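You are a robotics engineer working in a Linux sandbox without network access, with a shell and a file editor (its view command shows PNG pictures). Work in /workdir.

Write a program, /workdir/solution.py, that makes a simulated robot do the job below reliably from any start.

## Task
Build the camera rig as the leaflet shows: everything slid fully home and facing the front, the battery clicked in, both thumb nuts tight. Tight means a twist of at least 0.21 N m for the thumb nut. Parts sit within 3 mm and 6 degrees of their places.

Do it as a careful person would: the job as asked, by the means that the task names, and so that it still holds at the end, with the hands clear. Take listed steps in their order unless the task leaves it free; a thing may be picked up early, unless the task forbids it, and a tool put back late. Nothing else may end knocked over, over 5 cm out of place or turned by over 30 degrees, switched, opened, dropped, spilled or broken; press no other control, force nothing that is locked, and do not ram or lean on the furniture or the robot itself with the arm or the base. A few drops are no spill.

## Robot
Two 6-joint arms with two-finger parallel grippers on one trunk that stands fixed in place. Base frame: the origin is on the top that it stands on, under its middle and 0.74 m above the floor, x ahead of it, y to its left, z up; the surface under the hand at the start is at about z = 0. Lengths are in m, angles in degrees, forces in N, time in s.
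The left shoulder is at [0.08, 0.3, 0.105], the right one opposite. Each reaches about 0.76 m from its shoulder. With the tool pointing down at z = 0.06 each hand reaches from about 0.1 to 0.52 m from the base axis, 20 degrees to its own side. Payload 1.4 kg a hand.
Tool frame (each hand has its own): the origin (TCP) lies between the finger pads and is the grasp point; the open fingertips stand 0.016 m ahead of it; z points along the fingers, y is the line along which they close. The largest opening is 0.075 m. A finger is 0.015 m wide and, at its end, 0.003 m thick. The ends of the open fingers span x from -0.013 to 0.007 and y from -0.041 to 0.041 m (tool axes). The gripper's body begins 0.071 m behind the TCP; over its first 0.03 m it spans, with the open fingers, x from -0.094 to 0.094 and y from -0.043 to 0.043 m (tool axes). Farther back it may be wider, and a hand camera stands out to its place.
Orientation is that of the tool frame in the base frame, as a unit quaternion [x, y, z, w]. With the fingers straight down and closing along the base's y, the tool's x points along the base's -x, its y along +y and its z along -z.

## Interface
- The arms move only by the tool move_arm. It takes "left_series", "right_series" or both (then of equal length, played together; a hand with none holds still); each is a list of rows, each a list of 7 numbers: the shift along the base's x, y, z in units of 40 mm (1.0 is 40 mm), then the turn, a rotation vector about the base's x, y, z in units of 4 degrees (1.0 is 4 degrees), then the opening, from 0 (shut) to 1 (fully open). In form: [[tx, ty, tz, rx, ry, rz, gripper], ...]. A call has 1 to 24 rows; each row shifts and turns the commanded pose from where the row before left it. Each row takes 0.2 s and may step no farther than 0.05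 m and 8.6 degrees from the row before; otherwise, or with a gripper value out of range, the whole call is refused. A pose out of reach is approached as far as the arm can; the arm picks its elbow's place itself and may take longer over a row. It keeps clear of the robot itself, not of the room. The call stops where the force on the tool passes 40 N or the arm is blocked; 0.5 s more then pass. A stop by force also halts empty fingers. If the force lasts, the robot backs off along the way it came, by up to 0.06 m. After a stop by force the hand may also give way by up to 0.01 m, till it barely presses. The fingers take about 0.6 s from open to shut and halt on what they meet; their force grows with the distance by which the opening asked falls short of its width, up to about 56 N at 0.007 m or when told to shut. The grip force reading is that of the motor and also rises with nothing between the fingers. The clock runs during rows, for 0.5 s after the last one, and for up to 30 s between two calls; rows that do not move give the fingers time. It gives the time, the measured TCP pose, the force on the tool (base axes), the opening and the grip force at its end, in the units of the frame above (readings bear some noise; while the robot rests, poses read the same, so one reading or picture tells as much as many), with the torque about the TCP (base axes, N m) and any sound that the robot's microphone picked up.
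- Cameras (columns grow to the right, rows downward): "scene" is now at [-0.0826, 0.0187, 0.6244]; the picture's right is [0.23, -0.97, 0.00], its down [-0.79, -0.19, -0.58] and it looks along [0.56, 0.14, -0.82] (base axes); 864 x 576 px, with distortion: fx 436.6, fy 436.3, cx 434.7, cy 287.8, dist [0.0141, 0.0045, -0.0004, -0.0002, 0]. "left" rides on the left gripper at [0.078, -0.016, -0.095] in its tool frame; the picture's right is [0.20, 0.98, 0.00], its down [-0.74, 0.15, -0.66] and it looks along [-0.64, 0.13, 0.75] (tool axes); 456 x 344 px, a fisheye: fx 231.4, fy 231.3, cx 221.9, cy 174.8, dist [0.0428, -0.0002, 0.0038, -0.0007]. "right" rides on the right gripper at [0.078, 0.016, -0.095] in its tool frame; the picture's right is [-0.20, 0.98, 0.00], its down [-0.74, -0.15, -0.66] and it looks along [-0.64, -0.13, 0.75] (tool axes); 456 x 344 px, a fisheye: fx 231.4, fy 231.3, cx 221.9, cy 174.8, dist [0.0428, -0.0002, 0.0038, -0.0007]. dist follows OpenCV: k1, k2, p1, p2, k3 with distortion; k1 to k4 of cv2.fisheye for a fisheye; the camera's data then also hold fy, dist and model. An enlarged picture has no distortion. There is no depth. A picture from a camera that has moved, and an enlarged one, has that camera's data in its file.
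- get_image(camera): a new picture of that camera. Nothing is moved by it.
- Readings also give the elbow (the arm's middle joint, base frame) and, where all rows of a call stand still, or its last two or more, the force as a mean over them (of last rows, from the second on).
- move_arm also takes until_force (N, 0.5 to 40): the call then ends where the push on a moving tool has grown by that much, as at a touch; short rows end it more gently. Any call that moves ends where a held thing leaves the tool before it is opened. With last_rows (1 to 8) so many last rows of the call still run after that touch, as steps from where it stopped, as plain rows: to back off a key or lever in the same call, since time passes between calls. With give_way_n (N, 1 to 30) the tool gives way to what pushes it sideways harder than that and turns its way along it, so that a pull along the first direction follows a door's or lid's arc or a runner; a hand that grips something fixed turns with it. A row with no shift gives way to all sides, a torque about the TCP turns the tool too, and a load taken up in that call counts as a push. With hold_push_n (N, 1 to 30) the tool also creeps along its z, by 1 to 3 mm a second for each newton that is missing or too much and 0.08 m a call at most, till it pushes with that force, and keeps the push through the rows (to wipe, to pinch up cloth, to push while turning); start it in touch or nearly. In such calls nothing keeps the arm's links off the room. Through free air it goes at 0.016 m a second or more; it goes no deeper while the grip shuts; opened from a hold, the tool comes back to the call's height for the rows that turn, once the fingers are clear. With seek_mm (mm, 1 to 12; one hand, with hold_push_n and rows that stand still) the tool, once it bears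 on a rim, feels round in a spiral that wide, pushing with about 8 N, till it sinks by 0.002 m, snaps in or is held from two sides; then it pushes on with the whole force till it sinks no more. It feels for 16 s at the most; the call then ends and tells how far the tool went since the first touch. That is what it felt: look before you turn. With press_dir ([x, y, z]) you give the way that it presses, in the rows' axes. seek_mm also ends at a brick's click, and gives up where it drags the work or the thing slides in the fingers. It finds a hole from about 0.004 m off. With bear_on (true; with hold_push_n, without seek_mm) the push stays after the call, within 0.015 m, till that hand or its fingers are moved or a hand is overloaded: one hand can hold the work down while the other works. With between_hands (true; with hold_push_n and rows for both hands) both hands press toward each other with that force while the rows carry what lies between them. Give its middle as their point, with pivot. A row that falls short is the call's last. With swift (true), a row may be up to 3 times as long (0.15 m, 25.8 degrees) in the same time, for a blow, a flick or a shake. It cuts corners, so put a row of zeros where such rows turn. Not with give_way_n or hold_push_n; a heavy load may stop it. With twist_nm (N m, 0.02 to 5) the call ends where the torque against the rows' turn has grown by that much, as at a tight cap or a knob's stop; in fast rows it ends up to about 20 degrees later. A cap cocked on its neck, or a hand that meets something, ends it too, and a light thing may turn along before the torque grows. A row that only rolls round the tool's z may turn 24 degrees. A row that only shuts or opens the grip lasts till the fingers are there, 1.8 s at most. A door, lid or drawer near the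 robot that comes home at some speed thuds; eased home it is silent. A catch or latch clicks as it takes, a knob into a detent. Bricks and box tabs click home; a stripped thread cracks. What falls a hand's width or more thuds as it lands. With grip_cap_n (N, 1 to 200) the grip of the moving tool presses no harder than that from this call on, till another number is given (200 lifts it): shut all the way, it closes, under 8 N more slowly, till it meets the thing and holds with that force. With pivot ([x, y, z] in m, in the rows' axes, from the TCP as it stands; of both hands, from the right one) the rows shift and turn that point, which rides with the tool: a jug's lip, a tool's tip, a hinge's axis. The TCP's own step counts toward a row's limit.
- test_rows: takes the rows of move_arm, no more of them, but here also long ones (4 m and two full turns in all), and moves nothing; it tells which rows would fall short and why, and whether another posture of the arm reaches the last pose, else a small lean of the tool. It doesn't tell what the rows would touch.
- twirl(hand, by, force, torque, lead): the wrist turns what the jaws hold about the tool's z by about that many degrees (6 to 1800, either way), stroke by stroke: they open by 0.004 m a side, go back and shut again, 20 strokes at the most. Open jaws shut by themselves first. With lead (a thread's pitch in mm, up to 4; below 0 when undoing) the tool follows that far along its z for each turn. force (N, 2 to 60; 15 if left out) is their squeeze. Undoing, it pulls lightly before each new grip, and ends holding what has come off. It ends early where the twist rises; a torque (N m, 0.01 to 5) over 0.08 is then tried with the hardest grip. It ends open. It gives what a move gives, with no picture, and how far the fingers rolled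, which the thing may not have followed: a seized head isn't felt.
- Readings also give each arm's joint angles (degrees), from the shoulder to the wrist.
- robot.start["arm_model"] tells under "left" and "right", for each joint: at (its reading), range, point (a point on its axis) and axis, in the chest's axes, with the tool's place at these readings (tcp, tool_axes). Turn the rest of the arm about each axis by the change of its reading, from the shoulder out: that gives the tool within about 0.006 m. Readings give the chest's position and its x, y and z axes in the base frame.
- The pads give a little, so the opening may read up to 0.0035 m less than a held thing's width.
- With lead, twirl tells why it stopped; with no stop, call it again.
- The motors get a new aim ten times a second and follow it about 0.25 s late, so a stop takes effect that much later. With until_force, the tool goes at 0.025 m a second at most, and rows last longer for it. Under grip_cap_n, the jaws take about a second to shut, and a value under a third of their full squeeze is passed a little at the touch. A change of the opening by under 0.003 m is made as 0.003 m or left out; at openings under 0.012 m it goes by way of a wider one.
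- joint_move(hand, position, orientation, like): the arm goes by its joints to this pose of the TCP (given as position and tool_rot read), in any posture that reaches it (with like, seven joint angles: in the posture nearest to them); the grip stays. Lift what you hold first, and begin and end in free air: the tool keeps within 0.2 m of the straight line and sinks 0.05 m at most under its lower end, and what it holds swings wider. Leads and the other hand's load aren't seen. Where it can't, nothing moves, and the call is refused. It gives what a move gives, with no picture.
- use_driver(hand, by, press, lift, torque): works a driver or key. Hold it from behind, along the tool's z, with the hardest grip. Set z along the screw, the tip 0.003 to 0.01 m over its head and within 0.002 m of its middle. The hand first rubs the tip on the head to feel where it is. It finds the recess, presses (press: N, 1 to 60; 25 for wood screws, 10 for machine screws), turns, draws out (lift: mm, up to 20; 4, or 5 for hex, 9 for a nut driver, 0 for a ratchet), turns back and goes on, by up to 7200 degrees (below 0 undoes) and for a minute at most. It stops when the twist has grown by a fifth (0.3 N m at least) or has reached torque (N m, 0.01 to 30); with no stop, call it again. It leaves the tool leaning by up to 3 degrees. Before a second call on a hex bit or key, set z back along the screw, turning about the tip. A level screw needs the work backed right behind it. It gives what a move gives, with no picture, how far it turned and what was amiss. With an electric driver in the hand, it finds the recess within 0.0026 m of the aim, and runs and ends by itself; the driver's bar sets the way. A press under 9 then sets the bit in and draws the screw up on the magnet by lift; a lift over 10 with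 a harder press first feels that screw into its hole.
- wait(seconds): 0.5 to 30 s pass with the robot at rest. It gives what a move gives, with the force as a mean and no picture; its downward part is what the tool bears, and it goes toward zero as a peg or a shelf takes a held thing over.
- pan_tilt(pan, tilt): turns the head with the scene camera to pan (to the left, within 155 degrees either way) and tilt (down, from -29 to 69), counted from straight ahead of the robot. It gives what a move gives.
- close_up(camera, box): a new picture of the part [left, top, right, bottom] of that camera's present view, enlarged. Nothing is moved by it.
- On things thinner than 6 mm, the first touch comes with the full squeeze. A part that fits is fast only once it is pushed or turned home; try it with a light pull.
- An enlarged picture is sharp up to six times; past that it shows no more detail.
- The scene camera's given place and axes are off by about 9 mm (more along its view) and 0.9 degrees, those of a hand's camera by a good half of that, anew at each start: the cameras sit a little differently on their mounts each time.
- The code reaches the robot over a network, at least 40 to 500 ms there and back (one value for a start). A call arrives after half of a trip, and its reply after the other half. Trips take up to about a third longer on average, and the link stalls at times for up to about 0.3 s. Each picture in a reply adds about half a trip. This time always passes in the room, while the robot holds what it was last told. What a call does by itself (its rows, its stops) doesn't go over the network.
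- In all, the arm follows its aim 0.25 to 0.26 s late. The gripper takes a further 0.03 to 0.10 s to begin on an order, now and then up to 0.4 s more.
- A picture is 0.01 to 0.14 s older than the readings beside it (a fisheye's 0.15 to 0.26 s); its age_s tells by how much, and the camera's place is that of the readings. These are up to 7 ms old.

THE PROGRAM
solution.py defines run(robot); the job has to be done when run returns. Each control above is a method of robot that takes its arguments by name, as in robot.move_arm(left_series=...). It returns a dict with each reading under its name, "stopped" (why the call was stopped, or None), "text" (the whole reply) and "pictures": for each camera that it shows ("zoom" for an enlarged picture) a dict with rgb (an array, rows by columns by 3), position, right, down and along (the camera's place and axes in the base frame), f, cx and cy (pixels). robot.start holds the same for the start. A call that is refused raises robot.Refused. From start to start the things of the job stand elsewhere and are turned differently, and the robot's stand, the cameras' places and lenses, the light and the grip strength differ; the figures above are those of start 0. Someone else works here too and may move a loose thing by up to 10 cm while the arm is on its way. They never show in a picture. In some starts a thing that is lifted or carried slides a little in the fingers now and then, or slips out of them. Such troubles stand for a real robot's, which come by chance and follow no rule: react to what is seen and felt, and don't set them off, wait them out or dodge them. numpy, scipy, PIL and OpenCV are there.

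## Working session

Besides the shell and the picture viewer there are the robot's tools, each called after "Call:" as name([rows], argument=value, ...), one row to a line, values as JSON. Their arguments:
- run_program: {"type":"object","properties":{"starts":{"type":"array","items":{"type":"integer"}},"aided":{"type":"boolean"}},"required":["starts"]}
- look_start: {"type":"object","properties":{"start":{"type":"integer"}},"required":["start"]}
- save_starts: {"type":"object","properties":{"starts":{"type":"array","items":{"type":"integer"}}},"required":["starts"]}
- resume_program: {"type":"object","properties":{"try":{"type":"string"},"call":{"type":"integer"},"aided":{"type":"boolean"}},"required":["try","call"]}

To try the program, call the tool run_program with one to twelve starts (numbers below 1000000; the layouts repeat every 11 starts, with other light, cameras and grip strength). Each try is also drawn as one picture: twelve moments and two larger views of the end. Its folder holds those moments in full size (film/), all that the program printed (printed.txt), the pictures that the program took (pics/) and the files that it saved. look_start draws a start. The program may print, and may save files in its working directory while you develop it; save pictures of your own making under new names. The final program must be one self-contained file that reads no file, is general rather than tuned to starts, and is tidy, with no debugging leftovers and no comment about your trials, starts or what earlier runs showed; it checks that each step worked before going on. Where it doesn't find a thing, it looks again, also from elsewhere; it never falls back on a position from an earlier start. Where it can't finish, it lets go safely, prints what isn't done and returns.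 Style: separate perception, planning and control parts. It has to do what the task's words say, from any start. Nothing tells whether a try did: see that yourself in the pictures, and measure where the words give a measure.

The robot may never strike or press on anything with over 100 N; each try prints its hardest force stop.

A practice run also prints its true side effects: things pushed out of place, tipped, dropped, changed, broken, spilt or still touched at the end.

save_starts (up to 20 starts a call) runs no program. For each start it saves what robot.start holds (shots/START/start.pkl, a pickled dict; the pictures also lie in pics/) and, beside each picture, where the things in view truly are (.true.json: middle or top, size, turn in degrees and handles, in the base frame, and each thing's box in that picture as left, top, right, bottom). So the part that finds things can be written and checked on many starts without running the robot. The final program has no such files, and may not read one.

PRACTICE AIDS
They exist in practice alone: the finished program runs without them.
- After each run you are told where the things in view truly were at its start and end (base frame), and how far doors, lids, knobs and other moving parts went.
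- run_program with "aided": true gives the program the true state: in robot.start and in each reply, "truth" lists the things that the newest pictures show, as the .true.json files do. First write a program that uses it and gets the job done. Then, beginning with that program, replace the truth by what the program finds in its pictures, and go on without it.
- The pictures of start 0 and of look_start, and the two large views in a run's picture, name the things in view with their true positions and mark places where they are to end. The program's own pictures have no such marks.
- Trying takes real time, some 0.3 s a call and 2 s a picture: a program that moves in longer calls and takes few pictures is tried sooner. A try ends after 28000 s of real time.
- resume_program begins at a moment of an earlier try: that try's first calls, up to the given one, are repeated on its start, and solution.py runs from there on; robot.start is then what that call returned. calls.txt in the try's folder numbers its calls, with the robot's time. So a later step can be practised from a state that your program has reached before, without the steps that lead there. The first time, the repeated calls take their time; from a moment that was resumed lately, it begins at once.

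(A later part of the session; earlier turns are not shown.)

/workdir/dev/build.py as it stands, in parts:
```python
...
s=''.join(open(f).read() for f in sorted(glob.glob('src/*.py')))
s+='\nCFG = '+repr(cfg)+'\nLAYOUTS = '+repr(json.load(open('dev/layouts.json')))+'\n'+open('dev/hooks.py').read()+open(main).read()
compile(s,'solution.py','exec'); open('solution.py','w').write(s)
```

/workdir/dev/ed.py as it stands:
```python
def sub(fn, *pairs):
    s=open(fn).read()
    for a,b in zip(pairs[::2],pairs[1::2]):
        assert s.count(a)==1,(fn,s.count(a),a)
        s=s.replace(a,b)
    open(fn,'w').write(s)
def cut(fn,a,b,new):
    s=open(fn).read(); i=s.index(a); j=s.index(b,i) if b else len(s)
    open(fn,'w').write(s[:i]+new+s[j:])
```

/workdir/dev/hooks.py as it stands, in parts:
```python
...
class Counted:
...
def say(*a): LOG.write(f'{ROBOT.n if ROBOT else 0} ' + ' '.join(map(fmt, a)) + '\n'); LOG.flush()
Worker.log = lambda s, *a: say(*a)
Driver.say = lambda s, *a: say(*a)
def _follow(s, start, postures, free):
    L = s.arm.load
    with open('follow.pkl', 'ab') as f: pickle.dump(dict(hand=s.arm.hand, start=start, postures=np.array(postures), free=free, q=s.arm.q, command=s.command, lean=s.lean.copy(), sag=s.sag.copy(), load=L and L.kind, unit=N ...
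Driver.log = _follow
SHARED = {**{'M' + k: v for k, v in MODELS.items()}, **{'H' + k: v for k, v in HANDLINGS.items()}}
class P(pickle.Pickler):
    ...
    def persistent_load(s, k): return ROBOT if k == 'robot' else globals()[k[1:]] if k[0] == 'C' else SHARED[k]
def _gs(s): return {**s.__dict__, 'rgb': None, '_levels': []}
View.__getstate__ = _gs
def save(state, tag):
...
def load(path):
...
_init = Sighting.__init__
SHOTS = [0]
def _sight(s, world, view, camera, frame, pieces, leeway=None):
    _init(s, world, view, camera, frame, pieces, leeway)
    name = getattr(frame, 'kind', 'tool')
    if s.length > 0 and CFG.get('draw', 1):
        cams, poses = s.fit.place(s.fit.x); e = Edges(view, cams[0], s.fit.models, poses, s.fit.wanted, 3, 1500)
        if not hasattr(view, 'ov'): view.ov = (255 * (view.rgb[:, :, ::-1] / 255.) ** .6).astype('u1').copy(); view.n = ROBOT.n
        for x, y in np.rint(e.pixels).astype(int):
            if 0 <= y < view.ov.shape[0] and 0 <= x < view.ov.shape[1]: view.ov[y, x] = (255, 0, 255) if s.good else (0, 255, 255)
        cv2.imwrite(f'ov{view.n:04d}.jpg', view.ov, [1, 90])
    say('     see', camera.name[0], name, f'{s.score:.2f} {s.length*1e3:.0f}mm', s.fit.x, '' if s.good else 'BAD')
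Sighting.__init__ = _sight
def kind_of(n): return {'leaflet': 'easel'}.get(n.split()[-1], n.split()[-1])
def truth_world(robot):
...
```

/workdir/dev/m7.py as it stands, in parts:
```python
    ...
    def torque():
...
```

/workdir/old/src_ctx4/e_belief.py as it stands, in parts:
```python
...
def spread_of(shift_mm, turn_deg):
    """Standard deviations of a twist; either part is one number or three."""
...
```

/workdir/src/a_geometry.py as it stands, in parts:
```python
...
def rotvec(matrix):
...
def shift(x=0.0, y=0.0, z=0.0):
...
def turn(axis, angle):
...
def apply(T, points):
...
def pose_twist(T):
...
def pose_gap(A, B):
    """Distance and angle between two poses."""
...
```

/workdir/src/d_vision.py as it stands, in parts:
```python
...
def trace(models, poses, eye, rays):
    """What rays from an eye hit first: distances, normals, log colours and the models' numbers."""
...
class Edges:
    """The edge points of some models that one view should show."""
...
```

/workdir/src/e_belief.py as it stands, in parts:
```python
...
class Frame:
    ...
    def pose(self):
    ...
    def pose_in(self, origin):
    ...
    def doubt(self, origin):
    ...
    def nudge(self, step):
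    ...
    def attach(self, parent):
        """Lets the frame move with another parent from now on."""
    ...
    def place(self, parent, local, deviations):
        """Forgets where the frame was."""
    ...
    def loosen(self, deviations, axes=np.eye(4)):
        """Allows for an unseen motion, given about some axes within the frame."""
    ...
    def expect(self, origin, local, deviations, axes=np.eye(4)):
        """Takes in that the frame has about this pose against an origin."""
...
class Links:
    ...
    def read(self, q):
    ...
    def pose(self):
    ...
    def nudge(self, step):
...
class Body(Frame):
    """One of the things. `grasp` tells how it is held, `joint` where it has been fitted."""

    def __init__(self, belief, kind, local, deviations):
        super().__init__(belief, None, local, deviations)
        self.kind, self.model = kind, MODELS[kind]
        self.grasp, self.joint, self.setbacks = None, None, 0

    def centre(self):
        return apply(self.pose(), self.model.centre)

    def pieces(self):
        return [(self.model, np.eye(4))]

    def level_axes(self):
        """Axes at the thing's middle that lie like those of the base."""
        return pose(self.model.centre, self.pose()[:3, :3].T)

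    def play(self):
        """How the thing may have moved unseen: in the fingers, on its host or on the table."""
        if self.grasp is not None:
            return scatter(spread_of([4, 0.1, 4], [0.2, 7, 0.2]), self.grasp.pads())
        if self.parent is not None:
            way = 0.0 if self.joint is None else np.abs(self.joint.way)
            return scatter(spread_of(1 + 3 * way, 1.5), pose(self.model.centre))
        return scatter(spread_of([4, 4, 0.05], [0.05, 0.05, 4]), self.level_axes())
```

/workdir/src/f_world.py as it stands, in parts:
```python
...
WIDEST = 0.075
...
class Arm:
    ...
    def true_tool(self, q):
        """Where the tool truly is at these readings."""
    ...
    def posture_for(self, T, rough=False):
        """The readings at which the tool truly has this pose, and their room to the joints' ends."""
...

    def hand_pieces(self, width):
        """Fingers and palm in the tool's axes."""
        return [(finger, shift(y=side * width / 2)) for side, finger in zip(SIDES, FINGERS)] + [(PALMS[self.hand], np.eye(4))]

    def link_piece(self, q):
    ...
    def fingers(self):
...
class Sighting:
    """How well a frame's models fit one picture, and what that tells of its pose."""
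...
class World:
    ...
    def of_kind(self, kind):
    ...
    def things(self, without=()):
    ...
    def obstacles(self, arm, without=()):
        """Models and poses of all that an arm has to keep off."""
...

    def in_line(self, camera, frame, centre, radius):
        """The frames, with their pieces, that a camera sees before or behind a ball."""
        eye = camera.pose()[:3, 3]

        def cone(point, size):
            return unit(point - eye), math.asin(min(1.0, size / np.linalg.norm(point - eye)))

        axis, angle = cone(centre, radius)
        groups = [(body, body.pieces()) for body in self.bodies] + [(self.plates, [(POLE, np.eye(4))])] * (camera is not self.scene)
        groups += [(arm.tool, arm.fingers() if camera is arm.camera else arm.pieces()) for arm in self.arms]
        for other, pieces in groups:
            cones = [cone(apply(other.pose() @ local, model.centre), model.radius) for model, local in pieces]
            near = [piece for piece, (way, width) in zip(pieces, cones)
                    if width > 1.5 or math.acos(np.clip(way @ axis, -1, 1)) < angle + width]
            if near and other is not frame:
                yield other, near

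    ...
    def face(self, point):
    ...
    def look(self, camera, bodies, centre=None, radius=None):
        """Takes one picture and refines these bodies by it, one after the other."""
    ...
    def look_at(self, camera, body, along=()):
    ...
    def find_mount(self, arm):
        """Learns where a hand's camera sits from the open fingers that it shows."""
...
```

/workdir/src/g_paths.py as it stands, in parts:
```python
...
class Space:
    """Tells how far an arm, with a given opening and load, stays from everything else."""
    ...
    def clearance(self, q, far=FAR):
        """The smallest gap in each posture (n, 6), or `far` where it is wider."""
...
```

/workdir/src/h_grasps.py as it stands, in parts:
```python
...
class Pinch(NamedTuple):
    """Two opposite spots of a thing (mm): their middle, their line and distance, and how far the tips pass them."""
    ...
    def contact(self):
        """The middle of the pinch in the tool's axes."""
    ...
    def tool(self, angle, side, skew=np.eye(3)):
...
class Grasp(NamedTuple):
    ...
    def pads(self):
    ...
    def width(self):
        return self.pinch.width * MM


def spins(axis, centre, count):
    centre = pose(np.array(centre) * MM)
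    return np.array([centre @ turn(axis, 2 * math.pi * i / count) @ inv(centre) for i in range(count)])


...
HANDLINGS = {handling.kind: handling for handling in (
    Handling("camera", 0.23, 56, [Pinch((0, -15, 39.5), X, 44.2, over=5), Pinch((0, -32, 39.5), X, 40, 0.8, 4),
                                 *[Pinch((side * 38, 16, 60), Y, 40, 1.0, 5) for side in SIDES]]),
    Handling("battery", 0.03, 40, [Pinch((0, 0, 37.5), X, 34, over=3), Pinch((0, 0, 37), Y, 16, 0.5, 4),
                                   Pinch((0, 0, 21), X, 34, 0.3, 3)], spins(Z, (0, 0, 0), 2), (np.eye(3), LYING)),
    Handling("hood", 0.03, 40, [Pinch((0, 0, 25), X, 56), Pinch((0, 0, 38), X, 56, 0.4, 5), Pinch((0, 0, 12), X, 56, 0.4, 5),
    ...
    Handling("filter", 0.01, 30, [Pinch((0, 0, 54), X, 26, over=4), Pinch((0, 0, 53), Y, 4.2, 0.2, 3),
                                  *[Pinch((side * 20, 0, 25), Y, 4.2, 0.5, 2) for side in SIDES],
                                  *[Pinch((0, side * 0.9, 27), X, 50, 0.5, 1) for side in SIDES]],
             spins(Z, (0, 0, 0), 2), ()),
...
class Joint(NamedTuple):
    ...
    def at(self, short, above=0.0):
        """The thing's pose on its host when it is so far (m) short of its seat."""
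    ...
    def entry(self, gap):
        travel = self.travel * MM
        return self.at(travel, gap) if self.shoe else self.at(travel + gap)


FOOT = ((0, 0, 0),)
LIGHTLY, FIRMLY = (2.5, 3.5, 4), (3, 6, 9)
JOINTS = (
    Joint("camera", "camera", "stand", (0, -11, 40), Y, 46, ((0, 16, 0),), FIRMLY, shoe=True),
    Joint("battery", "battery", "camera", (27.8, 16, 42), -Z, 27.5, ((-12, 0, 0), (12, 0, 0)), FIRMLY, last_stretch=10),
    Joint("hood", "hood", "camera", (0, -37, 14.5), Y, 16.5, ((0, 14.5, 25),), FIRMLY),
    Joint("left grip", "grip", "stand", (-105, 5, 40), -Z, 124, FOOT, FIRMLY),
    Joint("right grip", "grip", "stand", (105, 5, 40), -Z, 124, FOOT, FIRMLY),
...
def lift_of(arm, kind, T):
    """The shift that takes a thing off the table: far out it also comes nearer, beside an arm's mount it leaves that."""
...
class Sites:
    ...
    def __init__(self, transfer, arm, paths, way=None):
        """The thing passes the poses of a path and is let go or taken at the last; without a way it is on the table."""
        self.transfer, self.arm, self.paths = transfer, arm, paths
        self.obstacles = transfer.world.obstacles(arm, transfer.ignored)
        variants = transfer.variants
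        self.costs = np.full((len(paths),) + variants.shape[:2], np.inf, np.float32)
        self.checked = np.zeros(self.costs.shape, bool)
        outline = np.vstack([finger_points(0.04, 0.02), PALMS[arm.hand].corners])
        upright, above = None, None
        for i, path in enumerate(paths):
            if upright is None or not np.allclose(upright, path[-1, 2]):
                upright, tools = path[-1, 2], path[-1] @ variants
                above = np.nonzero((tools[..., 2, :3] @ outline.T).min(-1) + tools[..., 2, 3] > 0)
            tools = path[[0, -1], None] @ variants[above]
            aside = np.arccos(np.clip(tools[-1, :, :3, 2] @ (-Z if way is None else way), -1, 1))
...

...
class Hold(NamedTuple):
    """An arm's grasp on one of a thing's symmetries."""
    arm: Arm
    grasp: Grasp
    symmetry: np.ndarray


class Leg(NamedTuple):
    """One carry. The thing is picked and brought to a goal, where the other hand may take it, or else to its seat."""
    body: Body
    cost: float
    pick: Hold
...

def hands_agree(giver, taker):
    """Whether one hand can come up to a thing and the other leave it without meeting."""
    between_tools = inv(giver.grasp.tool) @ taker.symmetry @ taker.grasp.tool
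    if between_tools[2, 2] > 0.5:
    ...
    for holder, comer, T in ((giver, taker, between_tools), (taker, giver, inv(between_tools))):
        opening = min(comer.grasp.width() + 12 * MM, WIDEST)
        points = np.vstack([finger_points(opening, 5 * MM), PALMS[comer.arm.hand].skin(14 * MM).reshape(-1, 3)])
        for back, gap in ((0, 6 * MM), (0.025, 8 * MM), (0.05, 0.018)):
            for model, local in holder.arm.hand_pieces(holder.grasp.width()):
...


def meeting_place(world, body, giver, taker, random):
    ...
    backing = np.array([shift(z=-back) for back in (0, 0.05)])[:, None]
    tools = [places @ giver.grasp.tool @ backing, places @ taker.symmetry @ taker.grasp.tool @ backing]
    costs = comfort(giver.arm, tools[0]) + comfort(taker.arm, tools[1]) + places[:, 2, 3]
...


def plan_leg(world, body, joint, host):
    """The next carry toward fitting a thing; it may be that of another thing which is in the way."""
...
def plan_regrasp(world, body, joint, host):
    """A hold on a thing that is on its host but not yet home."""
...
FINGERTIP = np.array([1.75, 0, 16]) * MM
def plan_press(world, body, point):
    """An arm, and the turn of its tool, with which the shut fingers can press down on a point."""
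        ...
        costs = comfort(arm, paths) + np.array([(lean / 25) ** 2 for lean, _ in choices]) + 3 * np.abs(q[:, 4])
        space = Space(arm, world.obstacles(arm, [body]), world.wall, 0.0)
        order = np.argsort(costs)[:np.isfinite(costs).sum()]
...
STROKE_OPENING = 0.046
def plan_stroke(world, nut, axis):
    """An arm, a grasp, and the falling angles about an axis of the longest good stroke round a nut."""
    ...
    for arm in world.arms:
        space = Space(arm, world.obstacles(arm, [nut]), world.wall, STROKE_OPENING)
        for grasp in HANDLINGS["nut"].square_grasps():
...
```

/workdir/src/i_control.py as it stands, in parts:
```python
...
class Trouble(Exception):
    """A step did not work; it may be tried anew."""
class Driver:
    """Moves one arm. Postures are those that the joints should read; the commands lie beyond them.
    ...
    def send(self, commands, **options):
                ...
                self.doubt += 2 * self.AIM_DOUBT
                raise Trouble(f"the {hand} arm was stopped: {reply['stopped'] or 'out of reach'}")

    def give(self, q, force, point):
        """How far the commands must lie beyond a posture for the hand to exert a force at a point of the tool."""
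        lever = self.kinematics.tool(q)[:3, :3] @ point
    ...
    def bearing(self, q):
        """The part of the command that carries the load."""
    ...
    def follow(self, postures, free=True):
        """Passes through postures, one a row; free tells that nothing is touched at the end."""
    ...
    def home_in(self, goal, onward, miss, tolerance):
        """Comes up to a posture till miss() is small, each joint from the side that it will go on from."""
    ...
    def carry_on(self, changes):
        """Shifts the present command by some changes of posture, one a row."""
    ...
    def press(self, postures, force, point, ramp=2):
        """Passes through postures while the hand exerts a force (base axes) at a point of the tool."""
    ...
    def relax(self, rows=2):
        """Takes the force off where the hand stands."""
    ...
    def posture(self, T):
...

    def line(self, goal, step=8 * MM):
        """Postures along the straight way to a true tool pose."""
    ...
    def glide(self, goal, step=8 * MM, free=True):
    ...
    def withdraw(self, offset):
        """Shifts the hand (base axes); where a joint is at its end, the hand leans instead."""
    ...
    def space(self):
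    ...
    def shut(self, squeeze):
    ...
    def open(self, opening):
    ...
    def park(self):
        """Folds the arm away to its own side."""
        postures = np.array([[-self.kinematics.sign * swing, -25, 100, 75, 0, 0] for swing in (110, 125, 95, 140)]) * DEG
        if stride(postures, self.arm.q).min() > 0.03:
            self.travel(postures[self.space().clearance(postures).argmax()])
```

```bash
cd /workdir; cat >> dev/p3.py <<'E'
    print('--Y'); 
    for r in sorted([r for r in R if r[2][0]],key=lambda r:-r[0])[:8:2]: print(*r[1:])
    print([(g.tool[:3,2].round(2).tolist()) for g in t.grasps if g.pinch.centre[0]>0 and g.tool[2,2]<0])
E
python3 dev/p3.py | grep -A5 -e --Y
```

```text
--Y
[-3.51 10.45 30.   -2.45  3.11 16.4 ] (-20, 0, 25) [ 0.5   0.   -0.87] [0.   0.98 0.17]
[-3.51 10.45 30.   -2.45  3.11 16.4 ] (20, 0, 25) [-0.5   0.   -0.87] [-0.   -0.98  0.17]
[-3.71 10.45 30.   -2.56  2.97 16.4 ] (-20, 0, 25) [ 0.5   0.   -0.87] [-0.   -0.98  0.17]
[-3.71 10.45 30.   -2.56  2.97 16.4 ] (20, 0, 25) [-0.5   0.   -0.87] [0.   0.98 0.17]
[[0.98, 0.0, -0.17], [0.98, 0.0, -0.17], [0.94, 0.0, -0.34], [0.94, 0.0, -0.34], [0.87, 0.0, -0.5], [0.87, 0.0, -0.5], [0.77, 0.0, -0.64], [0.77, 0.0, -0.64], [0.64, 0.0, -0.77], [0.64, 0.0, -0.77], [0.5, 0.0, -0.87], [0.5, 0.0, -0.87], [0.34, 0.0, -0.94], [0.34, 0.0, -0.94], [0.17, 0.0, -0.98], [0.17, 0.0, -0.98], [0.0, 0.0, -1.0], [0.0, 0.0, -1.0], [-0.17, 0.0, -0.98], [-0.17, 0.0, -0.98], [-0.34, 0.0, -0.94], [-0.34, 0.0, -0.94], [-0.5, 0.0, -0.87], [-0.5, 0.0, -0.87], [-0.64, 0.0, -0.77], [-0.64, 0.0, -0.77], [-0.77, 0.0, -0.64], [-0.77, 0.0, -0.64], [-0.87, 0.0, -0.5], [-0.87, 0.0, -0.5], [-0.94, 0.0, -0.34], [-0.94, 0.0, -0.34], [-0.98, 0.0, -0.17], [-0.98, 0.0, -0.17], [-1.0, 0.0, -0.0], [-1.0, 0.0, -0.0]]
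--
--Y
[-3.6   9.9  28.15 -2.85 -2.48  4.48] (-20, 0, 25) [-0.34  0.   -0.94] [0.   0.98 0.17]
[-3.6   9.9  28.15 -2.85 -2.48  4.48] (20, 0, 25) [ 0.34  0.   -0.94] [-0.   -0.98  0.17]
[-4.06  9.78 30.   -2.86 -1.45 10.82] (20, 0, 25) [-0.34  0.   -0.94] [-0.   -0.98  0.17]
[-4.06  9.78 30.   -2.86 -1.45 10.82] (-20, 0, 25) [ 0.34  0.   -0.94] [0.   0.98 0.17]
[[0.98, 0.0, -0.17], [0.98, 0.0, -0.17], [0.94, 0.0, -0.34], [0.94, 0.0, -0.34], [0.87, 0.0, -0.5], [0.87, 0.0, -0.5], [0.77, 0.0, -0.64], [0.77, 0.0, -0.64], [0.64, 0.0, -0.77], [0.64, 0.0, -0.77], [0.5, 0.0, -0.87], [0.5, 0.0, -0.87], [0.34, 0.0, -0.94], [0.34, 0.0, -0.94], [0.17, 0.0, -0.98], [0.17, 0.0, -0.98], [0.0, 0.0, -1.0], [0.0, 0.0, -1.0], [-0.17, 0.0, -0.98], [-0.17, 0.0, -0.98], [-0.34, 0.0, -0.94], [-0.34, 0.0, -0.94], [-0.5, 0.0, -0.87], [-0.5, 0.0, -0.87], [-0.64, 0.0, -0.77], [-0.64, 0.0, -0.77], [-0.77, 0.0, -0.64], [-0.77, 0.0, -0.64], [-0.87, 0.0, -0.5], [-0.87, 0.0, -0.5], [-0.94, 0.0, -0.34], [-0.94, 0.0, -0.34], [-0.98, 0.0, -0.17], [-0.98, 0.0, -0.17], [-1.0, 0.0, -0.0], [-1.0, 0.0, -0.0]]
```

```bash
cd /workdir; python3 - <<'E'
exec(open('dev/ed.py').read())
g='src/h_grasps.py'
sub(g,'''                                  *[Pinch((side * 20, 0, 25), Y, 4.2, 0.5, 2) for side in SIDES],
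''','','min(comer.grasp.width() + 12 * MM, WIDEST)','min(comer.grasp.width() + PASSING_ROOM, WIDEST)','((0, 6 * MM), (0.025, 8 * MM), (0.05, 0.018))','((0, 3.5 * MM), (0.025, 8 * MM), (0.05, 0.018))',
'def hands_agree(','PASSING_ROOM = 8 * MM\n\n\ndef hands_agree(')
E
C=6 python3 dev/p1.py 1 7
```

```text
layout 1
   battery  l(0, 0, 37.5)25° cost 6.7 put 7.6s
   press ('left', 20)   stroke ('left', 25, 120)   stroke ('left', 45, 126)   filter  r(0, -0.9, 27)50° cost 7.2 PASS (0, 0, 54)[ 0.25 -0.07  0.19] 0.8s
  t 17
layout 7
   press ('left', 20)   hood  l(26, 0, 38)60° cost 8.0 put 0.3s
   stroke ('left', 45, 54)   stroke ('left', 40, 120)   filter  r(0, -0.9, 27)40° cost 6.8 PASS (0, 0, 54)[ 0.36 -0.18  0.15] 0.7s
  t 9
```

```bash
cd /workdir; cat > src/j_skills.py <<'E'


# =====================================================================================
# Control: taking, passing and putting down
# =====================================================================================

class Handler:
    """Takes things, passes them from hand to hand and puts them down."""

    def __init__(self, world):
        self.world = world
        self.drivers = {arm: Driver(world, arm) for arm in world.arms}

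    def use(self, arm):
        """An arm's driver, once the other arm is out of its way."""
        self.drivers[self.world.other(arm)].park()
        return self.drivers[arm]

    def opening_for(self, body, hold):
        """The widest useful opening that the things round a grasp allow."""
        world, arm = self.world, hold.arm
        q = arm.posture_for(body.pose() @ hold.tool())[0][None]
        openings = [min(hold.grasp.width() + room * MM, WIDEST) for room in (24, 18, 12)]
        gaps = [Space(arm, world.obstacles(arm, [body]), world.wall, opening).clearance(q, 6 * MM)[0] for opening in openings]
        return next(opening for opening, gap in zip(openings, gaps) if gap > gaps[-1] - MM)

    def reach(self, body, hold, opening, tolerance=1.5 * MM):
        """Brings the open fingers round a thing, steering by the hand's camera."""
        arm, driver = hold.arm, self.drivers[hold.arm]

        def aim(back):
            return body.pose() @ hold.tool() @ shift(z=-back)

        driver.opening = opening
        driver.travel(driver.first_free([aim(back) for back in (0.05, 0.04, 0.03)]))
        for back in (0.02, 0.0):
            body.loosen(spread_of([0.5, 0.5, 0.1], [0.1, 0.1, 0.5]), body.level_axes())
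            if not self.world.look_at(arm.camera, body).good:
                body.astray = True
                raise Trouble(f"the {body.kind} is not where it was")
            driver.glide(aim(back), 6 * MM)
        for _ in range(2):
            if pose_gap(arm.tool.pose(), aim(0))[0] > tolerance:
                driver.glide(aim(0))

    def seize(self, body, hold):
        self.drivers[hold.arm].shut(HANDLINGS[body.kind].squeeze)
        if not hold.grasp.fills(hold.arm.width):
            raise Trouble(f"the fingers have missed the {body.kind}")

    def take(self, body, hold):
        """The thing now rides in the fingers, which have centred it."""
        arm, grasp = hold.arm, hold.grasp
        body.relabel(hold.symmetry)
        body.attach(arm.tool)
        arm.load, body.grasp = body, grasp
        body.loosen(spread_of([0.7, 3, 0.7], np.array([3, 2, 3]) * (1 + 3 * grasp.skewed)), grasp.pads())
        body.expect(arm.tool, inv(grasp.tool), spread_of([50, 0.3, 50], np.array([1, 50, 1]) * (1 + 20 * grasp.skewed)), grasp.pads())

    def check_load(self, arm):
        """Looks how the load lies in the fingers."""
        body = arm.load
        if not (self.world.look_at(arm.camera, body).good or self.world.look_at(self.world.scene, body).good):
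            raise Trouble(f"the {body.kind} does not lie in the fingers as it should")

    def pick(self, body, hold):
        driver = self.use(hold.arm)
        self.reach(body, hold, self.opening_for(body, hold))
        lift = lift_of(hold.arm, body.kind, body.pose())
        self.seize(body, hold)
        self.take(body, hold)
        driver.withdraw(lift)
        self.check_load(hold.arm)

    def open_hand(self, arm, parent, room=12 * MM):
        """Opens the fingers; the load stays on a parent from now on."""
        body, opening = arm.load, arm.load.grasp.width() + room
        body.attach(parent)
        arm.load = body.grasp = None
        self.drivers[arm].open(opening)

    def back_off(self, arm):
        self.drivers[arm].withdraw(-0.035 * arm.tool.pose()[:3, 2])

    def put(self, arm, goal):
        driver, body = self.drivers[arm], arm.load
        driver.travel(driver.posture(arm.tool_for(pose(lift_of(arm, body.kind, goal)) @ goal)))
        self.check_load(arm)
        self.world.look_at(self.world.scene, body)
        driver.glide(arm.tool_for(shift(z=5 * MM) @ goal))
        driver.glide(arm.tool_for(shift(z=-2 * MM) @ goal), 2.5 * MM, free=False)
        driver.press([arm.q], -1.5 * Z, apply(body.local, body.model.centre))
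        driver.relax()
        self.open_hand(arm, None)
        body.loosen(spread_of(2, 3), body.level_axes())
        body.expect(None, goal, spread_of([50, 50, 0.2], [0.2, 0.2, 50]), body.level_axes())
        self.back_off(arm)
        if not self.world.look_at(arm.camera, body).good:
            body.astray = True
            raise Trouble(f"the {body.kind} does not stand as it was put down")

    def hand_over(self, giver, goal, taker):
        body, driver = giver.load, self.drivers[giver]
        driver.travel(driver.posture(giver.tool_for(goal)))
        self.check_load(giver)
        self.world.look_at(self.world.scene, body)
        self.reach(body, taker, min(taker.grasp.width() + PASSING_ROOM, WIDEST), MM)
        self.seize(body, taker)
        self.open_hand(giver, None, PASSING_ROOM)
        self.take(body, taker)
        self.back_off(giver)
        driver.park()
        self.check_load(taker.arm)

    def fetch(self, body, joint, host):
        """Gets a thing into a hand that can fit it; its axes are then those that it will have in its seat."""
        for _ in range(6):
            leg = plan_leg(self.world, body, joint, host)
            if leg is None:
                raise Trouble(f"no grasp takes the {body.kind} to its seat")
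            self.pick(leg.body, leg.pick)
            if leg.taker is not None:
                self.hand_over(leg.pick.arm, leg.goal, leg.taker)
            elif leg.goal is not None:
                self.put(leg.pick.arm, leg.goal)
            if leg.seat_symmetry is not None:
                body.relabel(inv(leg.seat_symmetry))
                return (leg.taker or leg.pick).arm
        raise Trouble(f"the {body.kind} does not come into a fitting grasp")


# =====================================================================================
# Control: fitting a thing to its host
# =====================================================================================

class Fitting:
    """One step of the leaflet."""

    DITHERS = [(0, 0), (0, 0), *[(radius * math.cos(2.4 * i), radius * math.sin(2.4 * i))
                                 for i, radius in enumerate(np.linspace(0.7, 2.0, 12) * MM)]]
    LATCH_FORCES = (27, 33, 39, 45, 52)
    PITCH, TIGHT = 1.25 * MM, 0.25

    def __init__(self, handler, joint, body, host):
        self.handler, self.world, self.joint, self.body, self.host = handler, handler.world, joint, body, host
        self.tips, self.stop = np.array(joint.tips) * MM, joint.last_stretch * MM
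        self.arm = self.driver = None

    def misfit(self):
        """How far the thing is short of its seat, how far beside its way, and by how much it is turned."""
        handling, centre = HANDLINGS[self.body.kind], self.body.model.centre
        errors = inv(self.joint.at(0)) @ self.body.pose_in(self.host) @ handling.symmetries
        error = errors[np.trace(errors, axis1=1, axis2=2).argmax()]
        offset, turned = apply(error, centre) - centre, rotvec(error[:3, :3])
        return (-offset @ self.joint.way, np.linalg.norm(np.cross(offset, self.joint.way)),
                np.linalg.norm(turned - handling.round * (turned @ handling.round)))

    def short(self):
        return self.misfit()[0]

    def engaged(self):
        short, beside, turned = self.misfit()
        return -4 * MM < short < (self.joint.travel - 3) * MM and beside < 4 * MM and turned < 8 * DEG

    def seated(self, tolerance):
        short, beside, turned = self.misfit()
        return self.engaged() and short < tolerance and beside < 3 * MM and turned < 6 * DEG

    def aim(self, T):
        """The tool's pose that gives the thing a pose on its host."""
        return self.arm.tool_for(self.host.pose() @ T)

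    def work_with(self, arm):
        self.arm, self.driver = arm, self.handler.use(arm)

    def study(self, radius):
        """Looks at the thing's tips and at its host, with the hand's camera and from the head."""
        bodies = self.world.family(self.host) + [self.body]
        for tip in self.tips if np.ptp(self.tips) > 0.1 else [self.tips.mean(0)]:
            for camera in (self.arm.camera, self.world.scene):
                self.world.look(camera, bodies, apply(self.body.pose(), tip), radius)

    def inspect(self, cameras):
        """Looks how the thing sits now that it has been let go."""
        body = self.body
        body.loosen(spread_of(0.8 + 1.5 * np.abs(self.joint.way), 1.5), pose(body.model.centre))
        sightings = [self.world.look(camera, self.world.family(body), body.centre(), body.model.radius + 0.03)[body]
                     for camera in cameras]
        if not any(sighting.good for sighting in sightings):
            body.astray = True
            raise Trouble(f"the {self.joint.name} is not to be seen in its place")

    def approach(self):
        self.driver.travel(self.driver.first_free([self.aim(self.joint.entry(gap)) for gap in (0.022, 0.016, 0.01)]))
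        self.handler.check_load(self.arm)
        self.world.look(self.arm.camera, self.world.family(self.host) + [self.body])
        self.study(0.06)
        self.driver.glide(self.aim(self.joint.entry(6 * MM)), 5 * MM)
        self.study(0.04)

    def push(self, postures, force, down=1.0):
        """Moves on while pushing along the way; a foot in a shoe is held down as well."""
        way = self.host.pose()[:3, :3] @ self.joint.way
        self.driver.press(postures, force * way - self.joint.shoe * down * Z, apply(self.body.local, self.tips.mean(0)))

    def slide_to(self, short, down=1.0):
        self.push(self.driver.line(self.aim(self.joint.at(short)), 3.5 * MM), 0.5 + 0.4 * down * self.joint.shoe, down)

    def wiggle(self, force, down=1.0):
        middle = pose(apply(self.body.local, self.tips.mean(0)))
        angle = min(2 * DEG, 1.5 * MM / (np.ptp(self.tips[:, 0]) / 2 + MM))
        tools = [self.arm.tool.pose() @ middle @ turn(axis, side * angle) @ inv(middle)
                 for axis in self.body.local[:3, :3].T for side in (1, 1, -1, -1, 0)]
        self.push(self.driver.postures_near(tools), force, down)

    def try_mouth(self, dither, attempt):
        """Lines the tips up just before the host and tries once whether they go in."""
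        joint, driver, travel = self.joint, self.driver, self.joint.travel * MM
        onward = -Z if joint.shoe else joint.way
        hover = pose(dither[0] * X + dither[1] * np.cross(onward, X) * (not joint.shoe)) @ joint.entry(2.5 * MM)

        def misses():
            return apply(self.body.pose_in(self.host), self.tips) - apply(hover, self.tips)

        goal, inside = driver.posture(np.array([self.aim(hover), self.aim(pose(8 * MM * onward) @ hover)]))
        driver.home_in(goal, inside, lambda: np.linalg.norm(np.cross(misses(), onward), axis=1).max(),
                       (1.0 if joint.shoe else 0.45) * MM)
        depth = (4.5 if joint.shoe else 8.5) * MM - misses().mean(0) @ onward
        driver.carry_on(np.outer(np.linspace(0, depth / (8 * MM), 6)[1:], inside - goal))
        if not joint.shoe:
            return self.short() < travel - 3 * MM
        down = min(1.5 + attempt, 6)
        self.slide_to(travel - 0.011, down)
        if self.short() > travel - 7 * MM:
            self.wiggle(joint.forces[0], down)
        return self.short() < travel - 6 * MM

    def enter(self):
        for attempt, dither in enumerate(self.DITHERS[:7 if self.joint.shoe else None]):
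            if self.try_mouth(dither, attempt):
                return
            if attempt % 3 == 0:
                self.study(0.04)
                if self.short() < (self.joint.travel - (7 if self.joint.shoe else 4)) * MM:
                    return
            self.draw_out(5 * MM)
            if attempt % 3 == 1:
                self.handler.check_load(self.arm)
                self.study(0.04)
        raise Trouble(f"the {self.joint.name} does not go in")

    def draw_out(self, gap):
        """Takes the thing back the way that it came."""
        stops = [self.joint.at(self.joint.travel * MM)] * self.joint.shoe + [self.joint.entry(gap)]
        for T in stops:
            self.driver.glide(self.aim(T), 4 * MM, free=False)

    def advance(self):
        """Slides the thing on till it is home; where it sticks, it is rocked and pushed harder."""
        forces = list(self.joint.forces)
        while forces and self.short() > self.stop + MM:
            before = self.short()
            step = min(before - self.stop + 2 * MM, 0.025 if self.joint.way[2] else 0.012)
            self.slide_to(before - step)
            if before - self.short() < 0.35 * step and self.short() > self.stop + MM:
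                self.wiggle(forces.pop(0))
        self.push([self.arm.q] * 2, self.joint.forces[0])
        self.driver.relax()

    def drive_home(self):
        body = self.body
        for _ in range(3):
            self.advance()
            body.loosen(0.2 * np.sqrt(np.diag(body.play())))
            self.world.look(self.arm.camera, self.world.family(self.host) + [body], body.centre(), body.model.radius + 0.02)
            if self.short() < self.stop + 2 * MM:
                break
        if self.short() > self.stop + 5 * MM:
            raise Trouble(f"the {self.joint.name} sticks on its way")
        self.release()
        self.inspect([self.arm.camera, self.world.scene])

    def release(self):
        self.handler.open_hand(self.arm, self.host)
        self.body.joint = self.joint
        self.handler.back_off(self.arm)

    def regrasp(self):
        hold = plan_regrasp(self.world, self.body, self.joint, self.host)
        if hold is None:
            raise Trouble(f"no grasp reaches the {self.joint.name} where it sits")
        self.body.relabel(self.joint.symmetry_toward(self.body.pose_in(self.host)))
        self.work_with(hold.arm)
        self.handler.reach(self.body, hold, self.handler.opening_for(self.body, hold))
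        self.handler.seize(self.body, hold)
        self.handler.take(self.body, hold)
        self.body.relabel(inv(hold.symmetry))

    def click(self):
        """Presses the thing into its latch with the shut fingers."""
        def top():
            return apply(self.body.pose(), self.body.model.high * Z)

        def aim(height):
            return pose(top() + height * Z, rotation) @ pose(-FINGERTIP)

        plan = plan_press(self.world, self.body, top())
        if plan is None:
            raise Trouble(f"no finger reaches the {self.joint.name}")
        arm, rotation = plan
        self.work_with(arm)
        driver = self.driver
        driver.travel(driver.posture(aim(0.02)))
        self.world.look(arm.camera, self.world.family(self.body), self.body.centre(), 0.05)
        driver.shut(20)
        driver.glide(aim(5 * MM), 5 * MM)
        driver.glide(aim(-MM), 2 * MM, free=False)
        driver.heard = ""
        for force in self.LATCH_FORCES:
            driver.press([arm.q] * 2, -force * Z, FINGERTIP, 4 if force == self.LATCH_FORCES[0] else 1)
            if "snap" in driver.heard or "click" in driver.heard:
                break
        driver.relax(5)
        driver.withdraw(0.03 * Z)
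        driver.open(WIDEST)
        self.body.nudge(np.concatenate([-self.short() * Z / 2, np.zeros(3)]))
        self.body.loosen(spread_of([0, 0, 5], 0))
        self.inspect([arm.camera, self.world.scene])

    def twist(self, axis):
        """The torque about an upright axis that the tool reads."""
        return (self.driver.moment + np.cross(self.arm.tool.pose()[:3, 3] - axis[:3, 3], self.driver.force))[2]

    def tighten(self):
        """Turns the nut down stroke by stroke, till two strokes running meet the torque."""
        def axis():
            return self.host.pose() @ self.joint.at(max(0.0, self.short()))

        def arc():
            return self.driver.posture(np.array([axis() @ turn(Z, angle) @ grasp.tool for angle in angles]))

        def stroke(down):
            postures = arc()
            self.driver.press([*postures[1:], postures[-1]], -down * Z, grasp.pinch.contact())
            return self.twist(axis())

        body, plan = self.body, plan_stroke(self.world, self.body, axis())
        if plan is None:
            raise Trouble(f"no hand can turn the {self.joint.name}")
        arm, grasp, angles = plan
        self.work_with(arm)
        hold = Hold(arm, grasp, inv(body.pose()) @ axis() @ turn(Z, angles[0]))
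        self.handler.reach(body, hold, STROKE_OPENING)
        idle, sinking, met = stroke(0.0), self.PITCH * np.ptp(angles) / (2 * math.pi), 0
        for count in range(int(2 * self.stop / sinking) + 4):
            self.driver.follow(arc()[-2::-1])
            if count % 3 == 0:
                body.loosen(spread_of([0.2, 0.2, 0.6], 0.3))
                self.world.look(arm.camera, [self.host, *self.world.of_kind("bar"), body], body.centre(), 0.04)
            self.handler.seize(body, hold)
            met = met + 1 if stroke(1.0) - idle > self.TIGHT else 0
            self.driver.relax()
            self.driver.open(STROKE_OPENING)
            body.nudge(np.concatenate([-np.clip(self.short(), 0, sinking) * Z, np.zeros(3)]))
            if met == 2:
                break
        self.handler.back_off(arm)
        self.inspect([arm.camera, self.world.scene])
        if met < 2:
            raise Trouble(f"the {self.joint.name} does not get tight")

    def run(self, tolerance):
        """Does what is still to do of the step."""
        if not self.engaged():
            self.work_with(self.handler.fetch(self.body, self.joint, self.host))
            self.approach()
            self.enter()
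            self.drive_home()
        if self.engaged() and self.short() > (self.stop + 4 * MM if self.stop else tolerance):
            self.regrasp()
            self.drive_home()
            tolerance = 3 * MM
        if self.engaged() and self.joint.kind == "battery" and self.short() > tolerance:
            self.click()
        if self.engaged() and self.joint.kind == "nut":
            self.tighten()
            tolerance = 3 * MM
        if not self.seated(tolerance):
            raise Trouble(f"the {self.joint.name} does not sit as it should")
        self.body.expect(self.host, self.joint.at(0) @ inv(self.joint.symmetry_toward(self.body.pose_in(self.host))),
                         spread_of(0.7, 1.5 + 90 * np.abs(HANDLINGS[self.body.kind].round)), pose(self.body.model.centre))
E
python3 - <<'E'
exec(open('dev/ed.py').read())
g='src/h_grasps.py'
sub(g,'''        return self.pinch.width * MM

''','''        return self.pinch.width * MM

    def fills(self, opening):
        """Whether fingers that are shut to this opening have the thing between them."""
        return max(self.width() - 8 * MM, 0.3 * self.width()) < opening < self.width() + 5 * MM

''','''    grasp: Grasp
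    symmetry: np.ndarray


class Leg''','''    grasp: Grasp
    symmetry: np.ndarray

    def tool(self):
        return self.symmetry @ self.grasp.tool


class Leg''','inv(giver.grasp.tool) @ taker.symmetry @ taker.grasp.tool','inv(giver.grasp.tool) @ taker.tool()','places @ taker.symmetry @ taker.grasp.tool @ backing','places @ taker.tool() @ backing',
'''        return self.at(travel, gap) if self.shoe else self.at(travel + gap)
''','''        return self.at(travel, gap) if self.shoe else self.at(travel + gap)

    def symmetry_toward(self, T):
        """The symmetry that turns a thing with this pose on its host the nearest to its seat."""
        symmetries = HANDLINGS[self.kind].symmetries
        return symmetries[np.trace(T @ symmetries, axis1=1, axis2=2).argmax()]
''','transfer.world.obstacles(arm, transfer.ignored)','transfer.world.obstacles_when_parked(arm, transfer.ignored)',
'Space(arm, world.obstacles(arm, [body]), world.wall, 0.0)','Space(arm, world.obstacles_when_parked(arm, [body]), world.wall, 0.0)',
'world.obstacles(arm, [nut])','world.obstacles_when_parked(arm, [nut])')
sub('src/j_skills.py','''        handling, centre = HANDLINGS[self.body.kind], self.body.model.centre
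        errors = inv(self.joint.at(0)) @ self.body.pose_in(self.host) @ handling.symmetries
        error = errors[np.trace(errors, axis1=1, axis2=2).argmax()]
''','''        handling, centre, T = HANDLINGS[self.body.kind], self.body.model.centre, self.body.pose_in(self.host)
        error = inv(self.joint.at(0)) @ T @ self.joint.symmetry_toward(T)
''')
sub('src/e_belief.py','''        self.grasp, self.joint, self.setbacks = None, None, 0
''','''        self.grasp, self.joint, self.astray, self.setbacks = None, None, False, 0

    def relabel(self, symmetry):
        super().relabel(symmetry)
        if self.grasp is not None:
            self.grasp = self.grasp._replace(tool=inv(symmetry) @ self.grasp.tool)
''','''    """One of the things. `grasp` tells how it is held, `joint` where it has been fitted."""''','''    """One of the things. `grasp` tells how it is held, `joint` where it has been fitted, `astray` that it is missed."""''')
sub('src/f_world.py','''    def hand_pieces(self, width):''','''    def tool_for(self, T):
        """The tool's pose that gives the load this pose."""
        return T @ inv(self.load.local)

    def folded(self, swing=110):
        """The posture in which the arm is drawn in, swung so many degrees to its own side."""
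        return np.array([-self.kinematics.sign * swing, -25, 100, 75, 0, 0]) * DEG

    def hand_pieces(self, width):''','''    def in_line(self''','''    def obstacles_when_parked(self, arm, without):
        """The same once the other arm is folded away."""
        other = self.other(arm)
        model, local = other.link_piece(other.folded())
        return self.things(without) + [(model, other.true_tool(other.folded()) @ local)]

    def family(self, body):
        """A thing and all that it is fitted on, from the stand up."""
        return (self.family(body.parent) if body.parent in self.bodies else []) + [body]

    def in_line(self''')
sub('src/i_control.py','''        postures = np.array([[-self.kinematics.sign * swing, -25, 100, 75, 0, 0] for swing in (110, 125, 95, 140)]) * DEG
''','''        postures = np.array([self.arm.folded(swing) for swing in (110, 125, 95, 140)])
''','''                raise Trouble(f"the {hand} arm was stopped: {reply['stopped'] or 'out of reach'}")
''','''                raise Trouble(f"the {hand} arm was stopped: {reply['stopped'] or 'out of reach'}")
            if self.arm.load is not None and not self.arm.load.grasp.fills(self.arm.width):
                raise Trouble(f"the {self.arm.load.kind} has slipped")
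''','''    def line(self, goal''','''    def first_free(self, tools):
        """The posture for the first of some tool poses that is within reach and has room, or else for the last."""
        q, room = self.arm.posture_for(np.array(tools))
        fitting = np.flatnonzero((room > 2 * DEG) & (self.space().clearance(q) > 5 * MM))
        return q[fitting[0]] if len(fitting) else self.posture(tools[-1])

    def postures_near(self, tools):
        """Postures for tool poses, kept within the joints' ranges."""
        q = self.arm.posture_for(np.array(tools))[0]
        return list(np.clip(q, self.kinematics.low + DEG, self.kinematics.high - DEG))

    def line(self, goal''')
h='dev/hooks.py'
sub(h,'''Worker.log = lambda s, *a: say(*a)
Driver.say = lambda s, *a: say(*a)
''','')
cut(h,'def _follow(','SHARED =','''def spy(cls, name, after):
    f = getattr(cls, name) if isinstance(cls, type) else globals()[name]
    def g(*a, **k):
        r = f(*a, **k); t = after(r, *a, **k)
        if t is not None: say(f'  {name}', *t)
        return r
    if isinstance(cls, type): setattr(cls, name, g)
    else: globals()[name] = g
def mis(s):
    a, b, c = s.misfit(); return f'short {a/MM:.1f} beside {b/MM:.1f} turn {c/DEG:.1f}'
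def frc(s): return np.round(s.host.pose()[:3, :3].T @ s.driver.force, 0)
def tiperr(s): return np.round((apply(s.body.pose_in(s.host), s.tips) - apply(s.joint.at(0), s.tips)) / MM, 1).tolist()
spy(Fitting, 'try_mouth', lambda r, s, d, a: (a, r, tiperr(s), frc(s)))
spy(Fitting, 'approach', lambda r, s: (tiperr(s), 'doubt', np.sqrt(np.diag(s.body.doubt(s.host)))))
spy(Fitting, 'wiggle', lambda r, s, *a: (a, mis(s), frc(s)))
spy(Fitting, 'slide_to', lambda r, s, *a: ('   ', mis(s), frc(s)))
spy(Fitting, 'advance', lambda r, s: (mis(s),))
spy(Fitting, 'inspect', lambda r, s, c: (mis(s),))
spy(Fitting, 'regrasp', lambda r, s: (mis(s),))
spy(Fitting, 'twist', lambda r, s, a: (f'{r:.2f} h {s.short()/MM:.1f} w {s.arm.width/MM:.1f}',))
spy(Driver, 'home_in', lambda r, s, g, o, m, t: (f'{m()/MM:.2f}',))
spy(Handler, 'reach', lambda r, s, b, h, *a: (pose_twist(inv(b.pose() @ h.tool()) @ h.arm.tool.pose()),))
spy(Handler, 'seize', lambda r, s, b, h: None if b.joint else (f'{h.arm.width/MM:.1f}/{h.grasp.pinch.width}', ROBOT.last[h.arm.hand + '_grasp_force']))
spy(Handler, 'check_load', lambda r, s, a: (pose_twist(inv(a.load.grasp.pads()) @ inv(a.load.local) @ pose(a.load.grasp.pinch.contact())),))
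def describe(leg):
    if leg is None: return 'NONE'
    T = leg.body.pose() @ leg.pick.tool()
    return f"{leg.body.kind} {leg.pick.arm.hand[0]}{leg.pick.grasp.pinch.centre}{'S'*leg.pick.grasp.skewed}{np.arccos(-T[2,2])/DEG:.0f}deg cost {leg.cost:.1f} " + ('PASS' if leg.taker else 'seat' if leg.goal is None else f'put {leg.goal[:2,3].round(2)}')
spy(None, 'plan_leg', lambda r, *a: (describe(r),))
spy(None, 'plan_stroke', lambda r, *a: (r and (r[0].hand, round(np.arccos(-r[1].tool[2, 2]) / DEG), 6 * len(r[2]) - 6),))
_learn = Driver.learn
def _l(s, start):
    with open('follow.pkl', 'ab') as f: pickle.dump(dict(hand=s.arm.hand, start=start, q=s.arm.q, miss=s.command - s.lean * s.friction - s.bearing(s.arm.q) - s.arm.q, lean=s.lean.copy(), friction=s.friction.copy(), load=s.arm.load and s.arm.load.kind), f)
    _learn(s, start)
Driver.learn = _l
_tr = Trouble.__init__
def _t(s, *a): _tr(s, *a); say('TROUBLE', *a)
Trouble.__init__ = _t
''')
cut(h,'def _sight(','def kind_of','''def _sight(s, world, view, camera, frame, pieces, leeway=0.0):
    _init(s, world, view, camera, frame, pieces, leeway)
    s.view, s.name = view, getattr(frame, 'kind', 'tool')
    if s.length > 0 and CFG.get('draw', 1):
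        cams, poses = s.fit.place(s.fit.x); s.px = Edges(view, cams[0], s.fit.models, poses, s.fit.wanted, 3, 1500).pixels
Sighting.__init__ = _sight
def _seen(s, w, view, camera, body):
    if s.length > 0 and CFG.get('draw', 1):
        if not hasattr(view, 'ov'): view.ov = (255 * (view.rgb[:, :, ::-1] / 255.) ** .6).astype('u1').copy(); view.n = ROBOT.n
        for x, y in np.rint(s.px).astype(int):
            if 0 <= y < view.ov.shape[0] and 0 <= x < view.ov.shape[1]: view.ov[y, x] = (255, 0, 255) if s.good else (0, 255, 255)
        cv2.imwrite(f'ov{view.n:04d}.jpg', view.ov, [1, 88])
    if s.length > 0: say('     see', camera.name[0], s.name, f'{s.score:.2f} {s.length*1e3:.0f}mm', s.fit.x, 'WIDE' * (np.ndim(s.leeway) > 0) + ('' if s.good else ' BAD' if s.shown else ' few'))
spy(World, 'observe', _seen)
''')
sub(h,'def _gs(s): return {**s.__dict__, \'rgb\': None, \'_levels\': []}','def _gs(s): return {**s.__dict__, \'rgb\': None, \'ov\': None, \'_levels\': []}')
E
cat > dev/m3.py <<'E'
def run(robot):
    global ROBOT
    ROBOT = Counted(robot)
    if 'state' in CFG:
        k = load('/workdir/runs/' + CFG['state']); w = k.world
    else:
        w = truth_world(ROBOT); k = Handler(w)
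        for a in w.arms: w.find_mount(a)
        for d in k.drivers.values(): d.park()
        stand = w.of_kind('stand')[0]; w.face(stand.centre())
        for b in [stand] + [b for b in w.bodies if b.kind in ('camera', 'bar', 'light', 'holder', 'battery')]: w.look_at(w.scene, b)
        k.done = []; save(k, 'start')
    for j in JOINTS:
        if j.name in k.done or j.name in CFG.get('skip', ()): continue
        say('=====', j.name, f'cpu {time.process_time():.0f}', time.strftime('%H:%M:%S'))
        host = w.of_kind(j.host)[0]
        body = min((b for b in w.of_kind(j.kind) if b.joint is None), key=lambda b: np.linalg.norm(b.centre() - apply(host.pose(), np.array(j.seat) * MM)))
        try:
            Fitting(k, j, body, host).run(1.5 * MM)
        except Trouble as e:
            print(j.name, e); return
        k.done.append(j.name); save(k, j.name)
        if j.name == CFG.get('until'): break
    for d in k.drivers.values(): d.park()
    w.face(stand.centre())
E
cat > dev/lg.sh <<'E'
#!/bin/bash
for r in runs/$1*; do echo $r; grep -vE "  see.*([^DE]|D )$|SAVED|check_load|  reach|seize|slide_to${2:+|$2}" $r/log.txt | sed -E 's/ +/ /g' | cut -c1-150; done
E
python3 dev/build.py dev/m3.py
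```

```text
(no output)
```

Call:
run_program(starts=[9,1], aided=true)

```text
start 9: the program ran to its end; ended at 344 s after 187 calls; force stops 0; side effects: vr grip1 is still touched; picture: runs/032_start9/film.png
truly, at the start (base frame, m): rig stand middle [0.397, 0.092, 0.082], turned -133.0 degrees; compact camera middle [0.572, 0.258, 0.035], turned -150.0 degrees; lens hood middle [0.717, 0.306, 0.025], turned -55.0 degrees; wooden grip middle [0.711, 0.232, 0.048], turned 6.0 degrees; wooden grip middle [0.217, -0.159, 0.048], turned 76.0 degrees; top bar middle [0.298, 0.388, 0.009], turned -136.0 degrees; camera light middle [0.116, -0.125, 0.03], turned -169.0 degrees; colour filter middle [0.216, -0.034, 0.034], turned -131.0 degrees; shotgun microphone middle [0.021, -0.186, 0.024], turned 134.0 degrees; foam windshield middle [0.208, 0.216, 0.015], turned -60.0 degrees; camera battery middle [0.351, 0.227, 0.022], turned -129.0 degrees; thumb nut middle [0.389, 0.302, 0.008], turned -10.0 degrees; thumb nut middle [0.246, 0.135, 0.008], turned -4.0 degrees; filter holder middle [0.216, -0.034, 0.011], turned -131.0 degrees; rig leaflet middle [0.575, -0.08, 0.273], turned -135.0 degrees
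truly, at the end (base frame, m): rig stand middle [0.397, 0.092, 0.082], turned -133.0 degrees; compact camera middle [0.389, 0.101, 0.075], turned -134.0 degrees; lens hood middle [0.363, 0.126, 0.079], turned -134.0 degrees; wooden grip middle [0.473, 0.165, 0.088], turned 76.0 degrees; wooden grip middle [0.217, -0.157, 0.048], turned 77.0 degrees; top bar middle [0.298, 0.388, 0.009], turned -136.0 degrees; camera light middle [0.116, -0.125, 0.03], turned -169.0 degrees; colour filter middle [0.216, -0.034, 0.034], turned -131.0 degrees; shotgun microphone middle [0.021, -0.186, 0.024], turned 134.0 degrees; foam windshield middle [0.208, 0.216, 0.015], turned -60.0 degrees; camera battery middle [0.382, 0.069, 0.104], turned -134.0 degrees; thumb nut middle [0.389, 0.302, 0.008], turned -10.0 degrees; thumb nut middle [0.246, 0.135, 0.008], turned -4.0 degrees; filter holder middle [0.216, -0.034, 0.011], turned -131.0 degrees; rig leaflet middle [0.575, -0.08, 0.273], turned -135.0 degrees
right grip the grip is not where it was

start 1: the program ran to its end; ended at 42 s after 23 calls; force stops 0; side effects: none; picture: runs/032_start1/film.png
truly, at the start (base frame, m): rig stand middle [0.434, 0.107, 0.082], turned -89.0 degrees; compact camera middle [0.443, 0.304, 0.035], turned -90.0 degrees; lens hood middle [0.281, 0.376, 0.025], turned -179.0 degrees; wooden grip middle [0.364, 0.281, 0.048], turned 25.0 degrees; wooden grip middle [0.341, -0.148, 0.048], turned 138.0 degrees; top bar middle [0.178, 0.175, 0.009], turned 81.0 degrees; camera light middle [0.272, 0.057, 0.03], turned 13.0 degrees; colour filter middle [0.482, -0.116, 0.034], turned -58.0 degrees; shotgun microphone middle [0.647, -0.177, 0.024], turned 125.0 degrees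; foam windshield middle [0.257, -0.21, 0.015], turned -166.0 degrees; camera battery middle [0.283, 0.26, 0.008], turned -106.0 degrees; thumb nut middle [0.309, 0.121, 0.008], turned 74.0 degrees; thumb nut middle [0.281, -0.037, 0.008], turned -3.0 degrees; filter holder middle [0.482, -0.116, 0.011], turned -58.0 degrees; rig leaflet middle [0.664, 0.1, 0.273], turned -90.0 degrees
truly, at the end (base frame, m): rig stand middle [0.434, 0.107, 0.082], turned -89.0 degrees; compact camera middle [0.441, 0.304, 0.035], turned -90.0 degrees; lens hood middle [0.281, 0.376, 0.025], turned -179.0 degrees; wooden grip middle [0.364, 0.281, 0.048], turned 25.0 degrees; wooden grip middle [0.341, -0.148, 0.048], turned 138.0 degrees; top bar middle [0.178, 0.175, 0.009], turned 81.0 degrees; camera light middle [0.272, 0.057, 0.03], turned 13.0 degrees; colour filter middle [0.482, -0.116, 0.034], turned -58.0 degrees; shotgun microphone middle [0.647, -0.177, 0.024], turned 125.0 degrees; foam windshield middle [0.257, -0.21, 0.015], turned -166.0 degrees; camera battery middle [0.283, 0.26, 0.008], turned -106.0 degrees; thumb nut middle [0.309, 0.121, 0.008], turned 74.0 degrees; thumb nut middle [0.281, -0.037, 0.008], turned -3.0 degrees; rig leaflet middle [0.664, 0.1, 0.273], turned -90.0 degrees; filter holder middle [0.482, -0.116, 0.011], turned -58.0 degrees
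camera the left arm was stopped: stopped in row 6 (left hand): the held thing left the tool; the commanded pose is now the measured one
```

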